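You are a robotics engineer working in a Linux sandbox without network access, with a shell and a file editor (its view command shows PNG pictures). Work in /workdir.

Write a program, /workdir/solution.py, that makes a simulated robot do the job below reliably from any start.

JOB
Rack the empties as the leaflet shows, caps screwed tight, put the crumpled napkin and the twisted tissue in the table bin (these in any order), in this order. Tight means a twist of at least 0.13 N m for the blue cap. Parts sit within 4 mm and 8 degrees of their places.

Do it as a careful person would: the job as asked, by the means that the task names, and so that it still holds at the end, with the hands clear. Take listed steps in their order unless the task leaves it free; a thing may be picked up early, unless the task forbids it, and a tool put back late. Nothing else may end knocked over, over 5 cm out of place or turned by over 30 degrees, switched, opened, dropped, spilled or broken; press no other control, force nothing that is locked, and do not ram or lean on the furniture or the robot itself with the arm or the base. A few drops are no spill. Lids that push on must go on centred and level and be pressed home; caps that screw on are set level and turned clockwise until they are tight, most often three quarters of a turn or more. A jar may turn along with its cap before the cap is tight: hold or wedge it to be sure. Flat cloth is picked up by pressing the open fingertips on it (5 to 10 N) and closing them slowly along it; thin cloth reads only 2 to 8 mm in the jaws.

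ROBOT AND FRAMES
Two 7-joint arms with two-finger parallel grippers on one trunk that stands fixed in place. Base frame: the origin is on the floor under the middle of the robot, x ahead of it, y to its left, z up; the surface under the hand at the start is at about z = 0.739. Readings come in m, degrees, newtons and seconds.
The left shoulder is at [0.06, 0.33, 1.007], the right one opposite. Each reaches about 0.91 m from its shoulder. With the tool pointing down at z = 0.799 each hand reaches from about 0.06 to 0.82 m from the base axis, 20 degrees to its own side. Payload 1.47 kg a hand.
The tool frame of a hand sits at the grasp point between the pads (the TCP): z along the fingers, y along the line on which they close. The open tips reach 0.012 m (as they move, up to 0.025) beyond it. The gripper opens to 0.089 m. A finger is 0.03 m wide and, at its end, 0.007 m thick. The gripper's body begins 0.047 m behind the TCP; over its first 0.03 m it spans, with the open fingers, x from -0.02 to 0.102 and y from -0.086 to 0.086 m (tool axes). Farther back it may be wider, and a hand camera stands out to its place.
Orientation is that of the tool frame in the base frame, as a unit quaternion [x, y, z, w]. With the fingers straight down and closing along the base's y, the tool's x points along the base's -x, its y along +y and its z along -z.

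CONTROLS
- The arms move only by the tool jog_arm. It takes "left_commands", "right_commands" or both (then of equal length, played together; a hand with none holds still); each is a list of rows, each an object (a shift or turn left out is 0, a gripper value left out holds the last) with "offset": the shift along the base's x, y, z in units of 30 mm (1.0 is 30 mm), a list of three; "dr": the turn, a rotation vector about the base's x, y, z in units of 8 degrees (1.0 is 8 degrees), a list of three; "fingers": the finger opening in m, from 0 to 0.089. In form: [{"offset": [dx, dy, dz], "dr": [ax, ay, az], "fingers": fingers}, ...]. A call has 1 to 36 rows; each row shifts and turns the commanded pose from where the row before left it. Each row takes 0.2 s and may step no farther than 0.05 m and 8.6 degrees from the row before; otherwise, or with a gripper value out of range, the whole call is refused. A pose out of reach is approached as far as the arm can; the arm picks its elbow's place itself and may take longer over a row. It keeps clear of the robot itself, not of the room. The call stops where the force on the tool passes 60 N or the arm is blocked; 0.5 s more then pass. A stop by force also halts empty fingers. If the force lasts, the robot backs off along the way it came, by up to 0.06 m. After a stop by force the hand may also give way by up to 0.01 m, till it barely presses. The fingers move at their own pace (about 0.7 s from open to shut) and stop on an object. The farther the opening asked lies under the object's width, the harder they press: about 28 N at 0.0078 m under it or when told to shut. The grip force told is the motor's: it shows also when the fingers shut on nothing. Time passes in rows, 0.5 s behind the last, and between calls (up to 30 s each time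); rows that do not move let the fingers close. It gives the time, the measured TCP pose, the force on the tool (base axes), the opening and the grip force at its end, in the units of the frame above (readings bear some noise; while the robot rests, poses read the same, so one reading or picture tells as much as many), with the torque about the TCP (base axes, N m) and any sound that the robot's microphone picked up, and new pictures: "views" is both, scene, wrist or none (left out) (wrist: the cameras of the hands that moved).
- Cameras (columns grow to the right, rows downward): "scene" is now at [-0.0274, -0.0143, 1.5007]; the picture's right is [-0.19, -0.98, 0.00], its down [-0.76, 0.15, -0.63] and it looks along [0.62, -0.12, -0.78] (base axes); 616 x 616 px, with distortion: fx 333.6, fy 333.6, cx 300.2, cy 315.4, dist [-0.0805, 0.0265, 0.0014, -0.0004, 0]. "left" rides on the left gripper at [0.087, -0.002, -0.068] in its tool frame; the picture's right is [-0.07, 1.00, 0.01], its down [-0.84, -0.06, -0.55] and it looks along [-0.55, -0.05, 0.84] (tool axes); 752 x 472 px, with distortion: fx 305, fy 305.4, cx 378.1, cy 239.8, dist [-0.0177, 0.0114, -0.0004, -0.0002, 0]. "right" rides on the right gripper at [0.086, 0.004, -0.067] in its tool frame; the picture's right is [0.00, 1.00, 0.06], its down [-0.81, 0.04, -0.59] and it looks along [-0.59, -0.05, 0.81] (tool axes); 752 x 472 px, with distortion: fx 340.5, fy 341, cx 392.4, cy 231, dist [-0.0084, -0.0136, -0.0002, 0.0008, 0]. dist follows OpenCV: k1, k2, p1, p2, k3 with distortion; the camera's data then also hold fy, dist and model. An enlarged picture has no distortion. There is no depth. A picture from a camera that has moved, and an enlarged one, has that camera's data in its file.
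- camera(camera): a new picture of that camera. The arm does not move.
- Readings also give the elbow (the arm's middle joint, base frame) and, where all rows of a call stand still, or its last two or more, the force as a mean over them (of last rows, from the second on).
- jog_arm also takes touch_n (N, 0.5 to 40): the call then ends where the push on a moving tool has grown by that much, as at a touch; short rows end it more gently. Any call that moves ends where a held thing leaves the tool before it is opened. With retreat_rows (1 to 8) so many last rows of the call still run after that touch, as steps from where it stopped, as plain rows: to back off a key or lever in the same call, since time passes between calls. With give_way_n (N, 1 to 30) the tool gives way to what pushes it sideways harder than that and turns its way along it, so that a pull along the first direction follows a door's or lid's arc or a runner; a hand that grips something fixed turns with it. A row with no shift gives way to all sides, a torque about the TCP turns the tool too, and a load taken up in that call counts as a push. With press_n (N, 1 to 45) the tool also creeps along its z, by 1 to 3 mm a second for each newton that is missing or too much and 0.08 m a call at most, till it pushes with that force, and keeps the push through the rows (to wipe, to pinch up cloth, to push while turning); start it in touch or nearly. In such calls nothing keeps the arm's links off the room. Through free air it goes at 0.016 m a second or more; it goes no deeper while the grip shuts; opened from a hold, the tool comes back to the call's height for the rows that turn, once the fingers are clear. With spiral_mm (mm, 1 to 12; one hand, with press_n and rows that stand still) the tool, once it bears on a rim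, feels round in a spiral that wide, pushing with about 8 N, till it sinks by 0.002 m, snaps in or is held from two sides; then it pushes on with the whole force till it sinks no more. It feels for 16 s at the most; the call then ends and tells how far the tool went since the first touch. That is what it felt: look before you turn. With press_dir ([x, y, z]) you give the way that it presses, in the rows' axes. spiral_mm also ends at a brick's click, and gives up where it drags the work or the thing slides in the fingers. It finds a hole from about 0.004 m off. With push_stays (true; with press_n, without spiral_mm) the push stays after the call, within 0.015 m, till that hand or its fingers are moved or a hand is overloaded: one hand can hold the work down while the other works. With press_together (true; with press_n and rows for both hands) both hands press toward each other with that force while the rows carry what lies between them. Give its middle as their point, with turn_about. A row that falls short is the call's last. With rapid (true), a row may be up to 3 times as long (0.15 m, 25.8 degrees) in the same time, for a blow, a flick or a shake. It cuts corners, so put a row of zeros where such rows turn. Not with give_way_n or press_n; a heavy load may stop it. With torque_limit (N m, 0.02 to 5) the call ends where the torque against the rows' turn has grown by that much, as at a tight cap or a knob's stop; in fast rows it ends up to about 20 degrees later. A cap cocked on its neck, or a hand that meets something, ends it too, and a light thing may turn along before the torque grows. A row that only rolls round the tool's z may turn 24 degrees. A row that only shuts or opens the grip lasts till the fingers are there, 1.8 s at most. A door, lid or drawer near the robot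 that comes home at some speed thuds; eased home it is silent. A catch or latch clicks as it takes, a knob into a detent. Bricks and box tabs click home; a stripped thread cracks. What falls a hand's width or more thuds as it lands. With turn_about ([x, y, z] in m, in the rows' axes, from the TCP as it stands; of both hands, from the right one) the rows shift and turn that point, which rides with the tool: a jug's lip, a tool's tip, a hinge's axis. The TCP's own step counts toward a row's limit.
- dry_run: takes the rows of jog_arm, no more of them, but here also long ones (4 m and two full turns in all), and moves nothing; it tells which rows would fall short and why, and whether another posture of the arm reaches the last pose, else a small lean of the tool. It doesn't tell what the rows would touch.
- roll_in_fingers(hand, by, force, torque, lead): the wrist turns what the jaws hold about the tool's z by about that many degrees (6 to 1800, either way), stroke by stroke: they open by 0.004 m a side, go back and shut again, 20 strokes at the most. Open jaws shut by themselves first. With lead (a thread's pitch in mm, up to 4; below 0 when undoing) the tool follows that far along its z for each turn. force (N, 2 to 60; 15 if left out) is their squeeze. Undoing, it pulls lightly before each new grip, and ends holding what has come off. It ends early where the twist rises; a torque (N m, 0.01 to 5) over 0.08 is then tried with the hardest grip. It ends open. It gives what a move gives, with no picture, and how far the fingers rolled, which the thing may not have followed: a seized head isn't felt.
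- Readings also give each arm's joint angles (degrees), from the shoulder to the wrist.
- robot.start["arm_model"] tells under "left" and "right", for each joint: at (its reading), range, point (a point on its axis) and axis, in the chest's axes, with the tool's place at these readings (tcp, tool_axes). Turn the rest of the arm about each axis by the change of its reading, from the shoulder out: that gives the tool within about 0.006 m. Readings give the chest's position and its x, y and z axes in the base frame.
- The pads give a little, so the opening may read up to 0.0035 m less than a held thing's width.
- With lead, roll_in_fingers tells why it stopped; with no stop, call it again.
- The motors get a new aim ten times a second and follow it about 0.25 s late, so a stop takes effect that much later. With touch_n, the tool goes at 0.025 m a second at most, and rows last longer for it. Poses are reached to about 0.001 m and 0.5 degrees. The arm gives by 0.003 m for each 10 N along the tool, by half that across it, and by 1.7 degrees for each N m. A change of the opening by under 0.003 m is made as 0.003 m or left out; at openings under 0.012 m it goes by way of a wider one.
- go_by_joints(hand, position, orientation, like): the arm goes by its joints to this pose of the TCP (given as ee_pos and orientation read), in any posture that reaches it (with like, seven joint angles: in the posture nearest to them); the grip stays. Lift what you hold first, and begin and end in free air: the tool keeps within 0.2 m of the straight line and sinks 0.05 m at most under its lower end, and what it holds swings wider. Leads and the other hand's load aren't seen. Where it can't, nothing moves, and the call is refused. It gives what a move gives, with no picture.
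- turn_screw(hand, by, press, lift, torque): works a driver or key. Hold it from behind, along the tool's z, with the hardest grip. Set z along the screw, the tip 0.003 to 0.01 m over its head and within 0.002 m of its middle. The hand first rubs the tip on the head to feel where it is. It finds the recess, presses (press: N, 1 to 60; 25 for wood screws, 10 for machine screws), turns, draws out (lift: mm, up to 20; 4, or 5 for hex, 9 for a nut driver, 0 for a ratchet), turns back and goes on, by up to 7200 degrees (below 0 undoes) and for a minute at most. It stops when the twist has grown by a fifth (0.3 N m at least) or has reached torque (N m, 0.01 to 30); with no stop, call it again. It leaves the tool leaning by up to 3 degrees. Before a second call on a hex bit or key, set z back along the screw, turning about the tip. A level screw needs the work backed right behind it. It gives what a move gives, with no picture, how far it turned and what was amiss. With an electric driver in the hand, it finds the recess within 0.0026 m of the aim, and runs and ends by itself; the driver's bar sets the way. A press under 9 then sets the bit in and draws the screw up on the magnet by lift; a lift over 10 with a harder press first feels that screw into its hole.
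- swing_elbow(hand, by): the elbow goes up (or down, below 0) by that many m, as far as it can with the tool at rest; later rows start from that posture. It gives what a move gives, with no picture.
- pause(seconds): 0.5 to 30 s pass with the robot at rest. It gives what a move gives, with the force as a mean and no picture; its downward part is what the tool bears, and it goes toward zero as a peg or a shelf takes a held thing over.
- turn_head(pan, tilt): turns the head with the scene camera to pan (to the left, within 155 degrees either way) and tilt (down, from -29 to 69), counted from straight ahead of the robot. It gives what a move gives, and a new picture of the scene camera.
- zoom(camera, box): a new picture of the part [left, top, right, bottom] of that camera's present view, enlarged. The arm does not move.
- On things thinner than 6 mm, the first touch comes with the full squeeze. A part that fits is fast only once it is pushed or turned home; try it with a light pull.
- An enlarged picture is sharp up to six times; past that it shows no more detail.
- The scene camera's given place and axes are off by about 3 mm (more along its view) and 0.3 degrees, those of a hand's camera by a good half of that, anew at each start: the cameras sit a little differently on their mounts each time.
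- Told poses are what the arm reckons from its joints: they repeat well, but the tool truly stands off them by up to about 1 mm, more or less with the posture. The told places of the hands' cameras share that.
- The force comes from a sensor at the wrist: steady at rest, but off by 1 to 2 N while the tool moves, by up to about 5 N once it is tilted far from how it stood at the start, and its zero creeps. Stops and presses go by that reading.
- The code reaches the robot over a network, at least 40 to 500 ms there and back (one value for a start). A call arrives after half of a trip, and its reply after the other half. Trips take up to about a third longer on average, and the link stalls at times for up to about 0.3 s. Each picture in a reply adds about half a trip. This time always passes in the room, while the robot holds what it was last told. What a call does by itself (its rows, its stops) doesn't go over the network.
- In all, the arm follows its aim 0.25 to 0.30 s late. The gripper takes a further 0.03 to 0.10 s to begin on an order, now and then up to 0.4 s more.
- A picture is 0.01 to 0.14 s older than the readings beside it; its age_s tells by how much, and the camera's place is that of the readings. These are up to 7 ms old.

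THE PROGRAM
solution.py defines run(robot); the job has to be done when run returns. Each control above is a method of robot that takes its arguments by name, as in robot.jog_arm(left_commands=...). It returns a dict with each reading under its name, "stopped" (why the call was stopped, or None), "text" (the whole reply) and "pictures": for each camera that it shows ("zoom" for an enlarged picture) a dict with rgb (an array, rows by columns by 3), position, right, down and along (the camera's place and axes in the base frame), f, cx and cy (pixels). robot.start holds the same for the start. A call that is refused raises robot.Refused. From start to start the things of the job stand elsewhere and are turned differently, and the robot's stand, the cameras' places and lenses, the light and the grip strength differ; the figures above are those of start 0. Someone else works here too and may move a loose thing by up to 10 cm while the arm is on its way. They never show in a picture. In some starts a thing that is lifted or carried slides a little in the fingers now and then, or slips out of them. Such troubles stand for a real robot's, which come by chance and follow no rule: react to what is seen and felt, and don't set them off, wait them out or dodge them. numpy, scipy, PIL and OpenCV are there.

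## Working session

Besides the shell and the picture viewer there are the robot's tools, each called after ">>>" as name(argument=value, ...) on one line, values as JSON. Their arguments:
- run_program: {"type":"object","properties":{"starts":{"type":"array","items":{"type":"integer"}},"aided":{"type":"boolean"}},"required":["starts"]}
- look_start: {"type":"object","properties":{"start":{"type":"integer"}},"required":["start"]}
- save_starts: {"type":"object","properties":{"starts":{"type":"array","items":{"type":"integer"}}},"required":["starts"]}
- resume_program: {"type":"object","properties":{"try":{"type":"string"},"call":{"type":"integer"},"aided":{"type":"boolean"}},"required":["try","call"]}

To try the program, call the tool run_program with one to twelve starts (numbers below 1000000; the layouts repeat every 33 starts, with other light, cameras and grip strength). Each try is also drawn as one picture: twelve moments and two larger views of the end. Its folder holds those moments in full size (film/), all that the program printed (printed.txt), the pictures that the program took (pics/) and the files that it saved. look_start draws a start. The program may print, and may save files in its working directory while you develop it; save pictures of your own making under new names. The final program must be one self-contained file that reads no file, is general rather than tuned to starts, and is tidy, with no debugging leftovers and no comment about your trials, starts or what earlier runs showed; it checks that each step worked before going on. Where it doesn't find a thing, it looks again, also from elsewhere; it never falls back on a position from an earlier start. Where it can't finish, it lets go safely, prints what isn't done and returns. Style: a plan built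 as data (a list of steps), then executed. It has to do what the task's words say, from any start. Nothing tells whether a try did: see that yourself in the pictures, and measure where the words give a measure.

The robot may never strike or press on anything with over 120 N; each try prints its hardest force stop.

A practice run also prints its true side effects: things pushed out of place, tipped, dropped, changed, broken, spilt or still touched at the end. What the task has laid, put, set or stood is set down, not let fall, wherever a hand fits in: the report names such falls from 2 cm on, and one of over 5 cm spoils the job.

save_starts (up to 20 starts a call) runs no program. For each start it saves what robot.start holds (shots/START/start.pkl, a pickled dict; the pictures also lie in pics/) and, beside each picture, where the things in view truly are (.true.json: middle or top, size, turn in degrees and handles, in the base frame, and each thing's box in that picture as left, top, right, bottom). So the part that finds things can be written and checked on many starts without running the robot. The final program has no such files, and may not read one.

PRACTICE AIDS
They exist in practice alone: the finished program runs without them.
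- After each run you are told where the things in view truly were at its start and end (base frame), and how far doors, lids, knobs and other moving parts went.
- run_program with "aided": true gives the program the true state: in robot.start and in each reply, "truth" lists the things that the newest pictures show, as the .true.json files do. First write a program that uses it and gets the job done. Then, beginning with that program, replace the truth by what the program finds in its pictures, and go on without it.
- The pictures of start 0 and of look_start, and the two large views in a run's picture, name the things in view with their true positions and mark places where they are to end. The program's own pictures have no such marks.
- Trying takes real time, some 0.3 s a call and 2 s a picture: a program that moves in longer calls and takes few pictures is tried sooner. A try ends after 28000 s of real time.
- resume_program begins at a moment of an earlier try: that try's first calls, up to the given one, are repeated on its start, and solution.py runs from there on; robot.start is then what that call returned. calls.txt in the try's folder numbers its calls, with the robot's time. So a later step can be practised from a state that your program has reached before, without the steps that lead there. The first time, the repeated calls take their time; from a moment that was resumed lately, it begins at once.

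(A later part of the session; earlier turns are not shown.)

View /workdir/out/a.png

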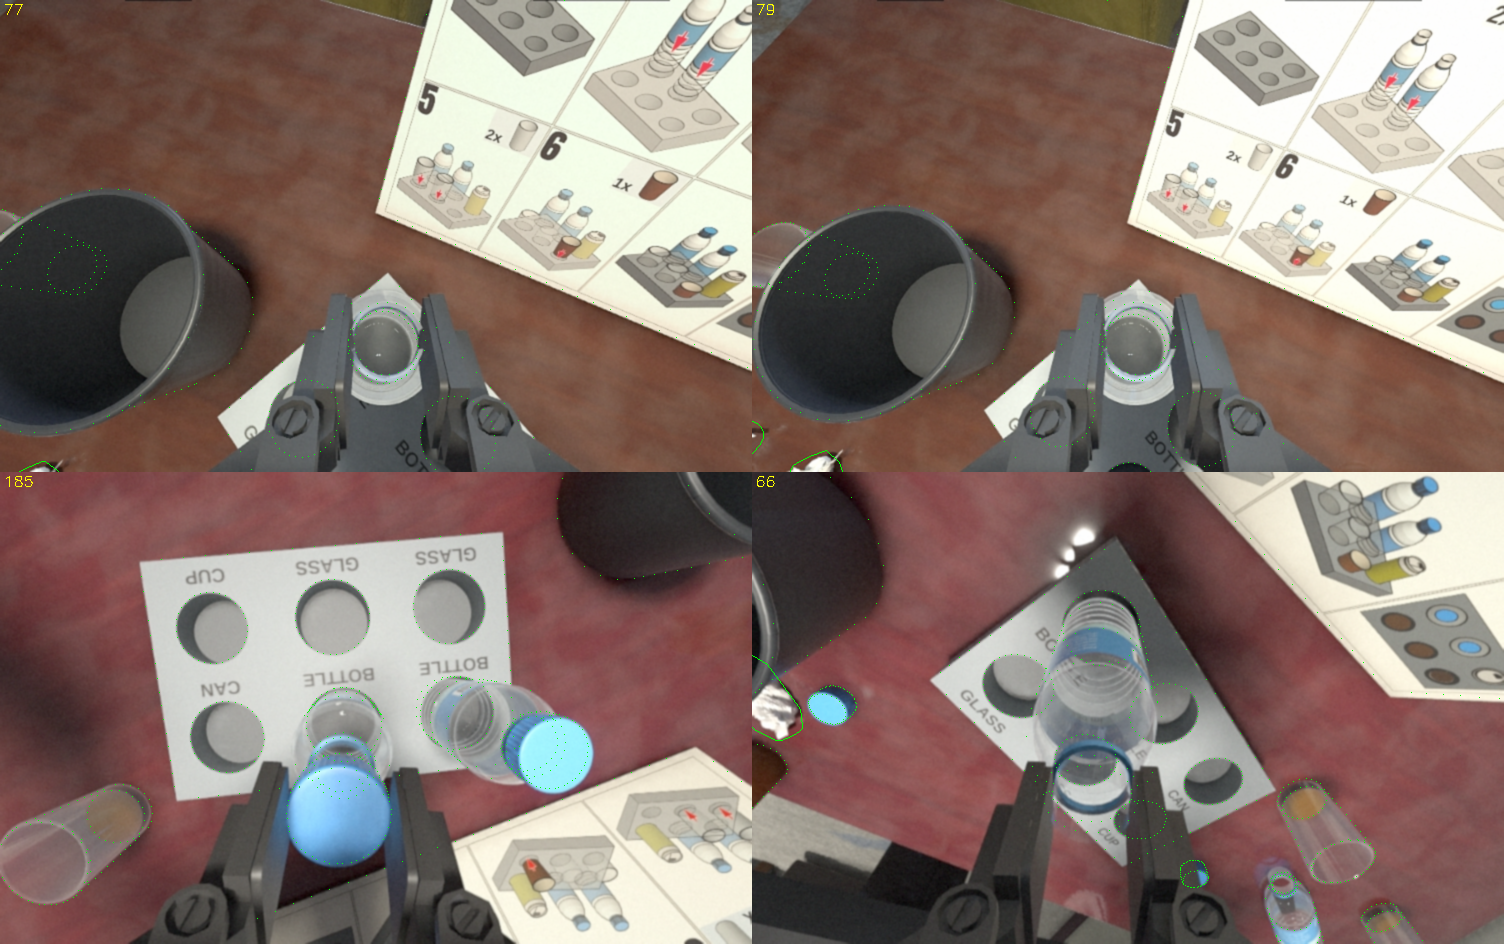

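```bash
cd /workdir && for r in runs/018* runs/019*; do grep -B2 -E "down short (2[0-9]|3[0-9])\." $r/moves.txt | grep -v "^--" | sed -E 's/ q \[.*//' | cut -c1-150; done; echo; for r in runs/019*; do echo $r; awk '/transfer/{k=$4" "$6} /down short/{printf "%s:%s ", k, $4} END{print ""}' $r/log.txt | cut -c1-400; done
```

```text
[126] 220.7 r 1r  (0.672 -0.011 0.993 30 8) F [-0.1, 0.0, -0.1] T [0.0, 0.0, 0.01] w 0.0253 9.0
[127] 223.2 r 12r {'touch_n': 4.0} (0.672 -0.012 0.966 30 8) F [0.3, 0.2, 0.6] T [-0.01, 0.0, 0.0] w 0.0253 8.4
[127]   down short 28.5
[133] 230.0 r 1r  (0.672 -0.011 0.991 30 8) F [0.2, 0.0, -0.1] T [0.01, 0.03, -0.01] w 0.0253 8.7
[134] 232.5 r 11r {'touch_n': 6.0} (0.673 -0.012 0.966 30 8) F [0.0, 0.3, 0.5] T [-0.03, -0.01, 0.0] w 0.0253 9.0
[134]   down short 28.6
[139] 238.4 r 1r  (0.672 -0.012 0.992 30 8) F [0.1, 0.4, -0.1] T [-0.06, 0.02, -0.01] w 0.0253 9.2
[140] 240.8 r 11r {'touch_n': 8.0} (0.672 -0.012 0.965 30 9) F [0.3, 0.3, 0.3] T [-0.04, 0.06, -0.01] w 0.0253 9.1
[140]   down short 28.1
[180] 295.8 l 1r  (0.671 -0.011 0.992 -30 8) F [-0.1, -0.1, 0.2] T [0.02, -0.01, 0.0] w 0.0253 10.0
[181] 298.1 l 12r {'touch_n': 4.0} (0.672 -0.011 0.967 -30 8) F [-0.7, -0.6, 0.1] T [0.12, -0.06, 0.02] w 0.0253 9.3
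[181]   down short 30.2
[186] 302.5 l 1r  (0.671 -0.010 0.992 -30 8) F [-0.5, -0.5, -0.6] T [0.08, -0.07, 0.03] w 0.0253 10.0
[187] 304.9 l 12r {'touch_n': 6.0} (0.671 -0.010 0.967 -30 8) F [-0.3, 0.2, -0.3] T [-0.02, -0.03, 0.0] w 0.0253 9.2
[187]   down short 30.0
[192] 309.4 l 1r  (0.671 -0.011 0.992 -30 8) F [-0.3, -0.3, -0.2] T [0.06, -0.03, 0.02] w 0.0253 9.6
[193] 311.8 l 11r {'touch_n': 8.0} (0.671 -0.011 0.967 -30 9) F [-0.4, 0.2, 0.0] T [-0.02, -0.05, 0.01] w 0.0253 9.5
[193]   down short 29.8
[272] 444.1 r 1r  (0.526 -0.320 0.898 -10 -55) F [0.8, -0.2, -0.1] T [0.02, 0.08, -0.04] w 0.0525 6.0
[273] 445.9 r 10r {'touch_n': 4.0} (0.525 -0.319 0.887 -10 -55) F [0.9, 0.2, -0.2] T [-0.02, 0.1, 0.02] w 0.0509 2.3
[273]   down short 34.1
[278] 451.0 r 1r  (0.526 -0.320 0.897 -10 -55) F [0.5, -0.3, 0.0] T [0.0, 0.05, -0.03] w 0.0509 2.7
[279] 452.8 r 9r {'touch_n': 6.0} (0.525 -0.320 0.885 -10 -55) F [0.8, 0.0, 0.0] T [0.0, 0.08, -0.01] w 0.0509 2.3
[279]   down short 32.1
[286] 459.2 r 1r  (0.525 -0.321 0.898 -10 -55) F [0.7, 0.1, -0.2] T [-0.01, 0.09, 0.02] w 0.0509 2.7
[287] 461.2 r 10r {'touch_n': 8.0} (0.526 -0.320 0.883 -10 -55) F [0.7, 0.0, -0.2] T [0.0, 0.08, -0.01] w 0.0509 2.7
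[287]   down short 30.3
[292]   load bottle q=0.60 err[-7.0 1.0 14.6] tilt 1/10.8 dfoot [19.7 -0.3 -1.3]
[293] 467.3 r 10r {'touch_n': 4.0} (0.526 -0.320 0.879 -10 -55) F [0.9, -0.2, -0.3] T [0.02, 0.12, -0.03] w 0.0509 2.7
[293]   down short 25.8
[300] 474.0 r 1r  (0.526 -0.320 0.898 -10 -55) F [0.9, 0.0, -0.2] T [0.0, 0.1, -0.01] w 0.0509 2.9
[301] 476.2 r 10r {'touch_n': 6.0} (0.526 -0.319 0.877 -10 -55) F [0.9, -0.1, 0.0] T [0.01, 0.11, -0.02] w 0.0509 2.6
[301]   down short 24.5
[306] 480.7 r 1r  (0.526 -0.320 0.898 -10 -55) F [0.7, 0.2, -0.3] T [-0.01, 0.1, 0.01] w 0.0509 3.2
[307] 483.1 r 10r {'touch_n': 8.0} (0.526 -0.320 0.875 -10 -55) F [1.1, -0.1, -0.3] T [0.01, 0.14, -0.02] w 0.0512 2.8
[307]   down short 21.7
[67] 118.8 l 1r  (0.709 0.223 0.980 -10 0) F [0.1, 0.0, 0.1] T [0.01, 0.01, 0.0] w 0.0252 11.1
[68] 121.1 l 11r {'touch_n': 4.0} (0.709 0.223 0.951 -10 0) F [0.1, 0.1, 0.1] T [-0.01, 0.02, 0.0] w 0.0252 10.7
[68]   down short 26.4
[368] 556.3 r 6r {'touch_n': 4.0} (0.743 -0.136 0.955 70 12) F [-0.1, -0.4, -0.2] T [0.08, -0.02, 0.02] w 0.0332 28.0
[369] 558.0 r 22r {'touch_n': 3.0} (0.744 -0.136 0.955 70 12) F [-0.1, -0.2, 0.3] T [0.05, -0.02, 0.01] w 0.0332 27.3
[369]   down short 20.7
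[455] 658.1 r 6r {'touch_n': 4.0} (0.743 -0.136 0.956 70 12) F [-0.3, -0.2, -0.4] T [0.06, -0.06, 0.01] w 0.0336 28.2
[456] 659.9 r 23r {'touch_n': 3.0} (0.744 -0.135 0.954 70 12) F [-0.3, -0.3, 0.9] T [0.08, -0.05, 0.0] w 0.0336 27.2
[456]   down short 20.3
[543] 770.8 r 6r {'touch_n': 4.0} (0.741 -0.139 0.955 70 13) F [-0.3, -0.4, 0.0] T [0.08, -0.05, 0.0] w 0.034 27.8
[544] 772.3 r 21r {'touch_n': 3.0} (0.741 -0.138 0.955 70 13) F [0.0, -0.7, 0.6] T [0.15, -0.04, 0.01] w 0.034 27.7
[544]   down short 20.8
[751] 1018.2 r 6r {'touch_n': 4.0} (0.742 -0.135 0.955 70 12) F [0.0, -0.2, -0.6] T [0.05, -0.02, 0.01] w 0.0336 28.0
[752] 1019.8 r 22r {'touch_n': 3.0} (0.742 -0.135 0.954 70 12) F [-0.4, -0.2, 0.6] T [0.07, -0.09, 0.0] w 0.0336 28.3
[752]   down short 20.3
[772] 1039.7 r 6r {'touch_n': 4.0} (0.741 -0.139 0.955 70 11) F [-0.2, -0.4, -0.3] T [0.08, -0.05, 0.01] w 0.0336 27.6
[773] 1041.4 r 22r {'touch_n': 3.0} (0.742 -0.139 0.954 70 12) F [-0.3, -0.6, -0.1] T [0.11, -0.06, 0.01] w 0.0336 27.4
[773]   down short 20.3
[68] 128.5 r 1r  (0.736 0.175 0.974 30 47) F [-0.1, -0.2, -0.1] T [0.01, -0.02, -0.02] w 0.0252 11.2
[69] 131.3 r 14r {'touch_n': 4.0} (0.737 0.175 0.944 30 47) F [0.3, 0.2, 0.5] T [0.01, -0.07, -0.02] w 0.0252 11.2
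[69]   down short 24.1
[75] 136.0 r 1r  (0.735 0.176 0.975 30 47) F [-0.1, 0.0, -0.2] T [0.0, -0.03, -0.02] w 0.0252 11.6
[76] 138.8 r 14r {'touch_n': 4.0} (0.736 0.176 0.945 30 47) F [0.4, -0.1, 0.9] T [0.0, -0.02, 0.0] w 0.0252 11.7
[76]   down short 24.6

runs/019_start34
:13.1 bottle 0.0:0.9 bottle -65.0:4.0 bottle 0.0:4.3 cap 0.0:9.5 cap 24.0:6.7 cap 0.0:9.2 
runs/019_start35
:11.3 bottle 8.0:5.5 bottle -65.0:3.7 bottle 0.0:4.0 cap 16.0:9.8 cap 0.0:9.7 can 16.0:4.0 glass 8.0:4.8 glass 8.0:-1.7 glass 8.0:4.9 cup 16.0:5.2 paper 0.0:4.9 
runs/019_start36
:7.1 bottle 16.0:4.8 bottle -65.0:7.6 bottle 8.0:3.8 cap 0.0:10.1 cap 0.0:9.6 can 16.0:5.2 can 16.0:4.1 glass 16.0:5.2 glass 24.0:5.2 cup 8.0:0.7 
runs/019_start37
:8.6 bottle 16.0:4.4 bottle -65.0:6.1 bottle 0.0:4.3 cap 16.0:10.0 cap 8.0:9.1 can 0.0:4.0 glass 0.0:3.5 glass 32.0:4.9 cup 16.0:4.9 
runs/019_start38
:-1.8 :9.2 bottle 8.0:1.9 bottle -65.0:9.8 bottle 16.0:3.4 cap 16.0:9.5 cap 16.0:17.6 cap 16.0:18.2 cap 16.0:18.7 cap 16.0:19.0 cap 16.0:19.5 cap 16.0:19.3 cap 16.0:19.6 cap 16.0:18.8 cap 16.0:6.6 cap 16.0:18.2 cap 16.0:18.5 cap 16.0:19.5 cap 16.0:19.2 cap 16.0:19.7 cap 16.0:20.7 cap 16.0:19.7 cap 16.0:16.6 cap 16.0:5.1 cap 16.0:18.3 cap 16.0:18.3 cap 16.0:19.3 cap 16.0:19.3 cap 16.0:19.3 cap 16.0
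runs/019_start39
:13.7 bottle 48.0:24.1 bottle 48.0:24.6 bottle 48.0:4.4 bottle 8.0:-1.6 bottle 8.0:4.5 bottle -55.0:1.6 bottle -55.0:4.5 bottle 16.0:4.5 cap 16.0:9.0 cap 8.0:8.5 can 8.0:3.1 glass 8.0:3.3 glass 0.0:3.6 cup 0.0:4.4 
```

```bash
cd /workdir/dev && cat crops.py; NODOTS=1 python3 crops.py 019_start38:189 019_start38:191 019_start38:212 019_start38:214 019_start38:319 019_start38:326 019_start34:176 019_start37:142
```

```text
from rep import *
# crops.py run:n[:kind] ...
items=[]; C={}
for a in sys.argv[1:]:
    r,n,*k=a.split(':'); R=C.setdefault(r,None) or recs(r); C[r]=R; x=R[int(n)]; v=view(x); w=world(x); A=arms_of(x)
    tg=x['tags'][0]
    if k: b=w.racked(S.PLAN[int(k[0])])
    elif tg[0]=='spot': b=min(w.loose+[w.bin],key=lambda t:np.linalg.norm(t.middle-tg[2]))
    elif tg[0]=='load': b=S.carried(T(x['loads'][x['cam']]),*A[x['cam']].frame)
    else: b=w.racked(S.PLAN[tg[1]])
    if b.upright: b=true_thing(x,b.kind.name,b.middle) or b
    items.append((a,crop(v,[b],480,dots=not os.environ.get('NODOTS'))))
show(items,cols=4,width=480)
```

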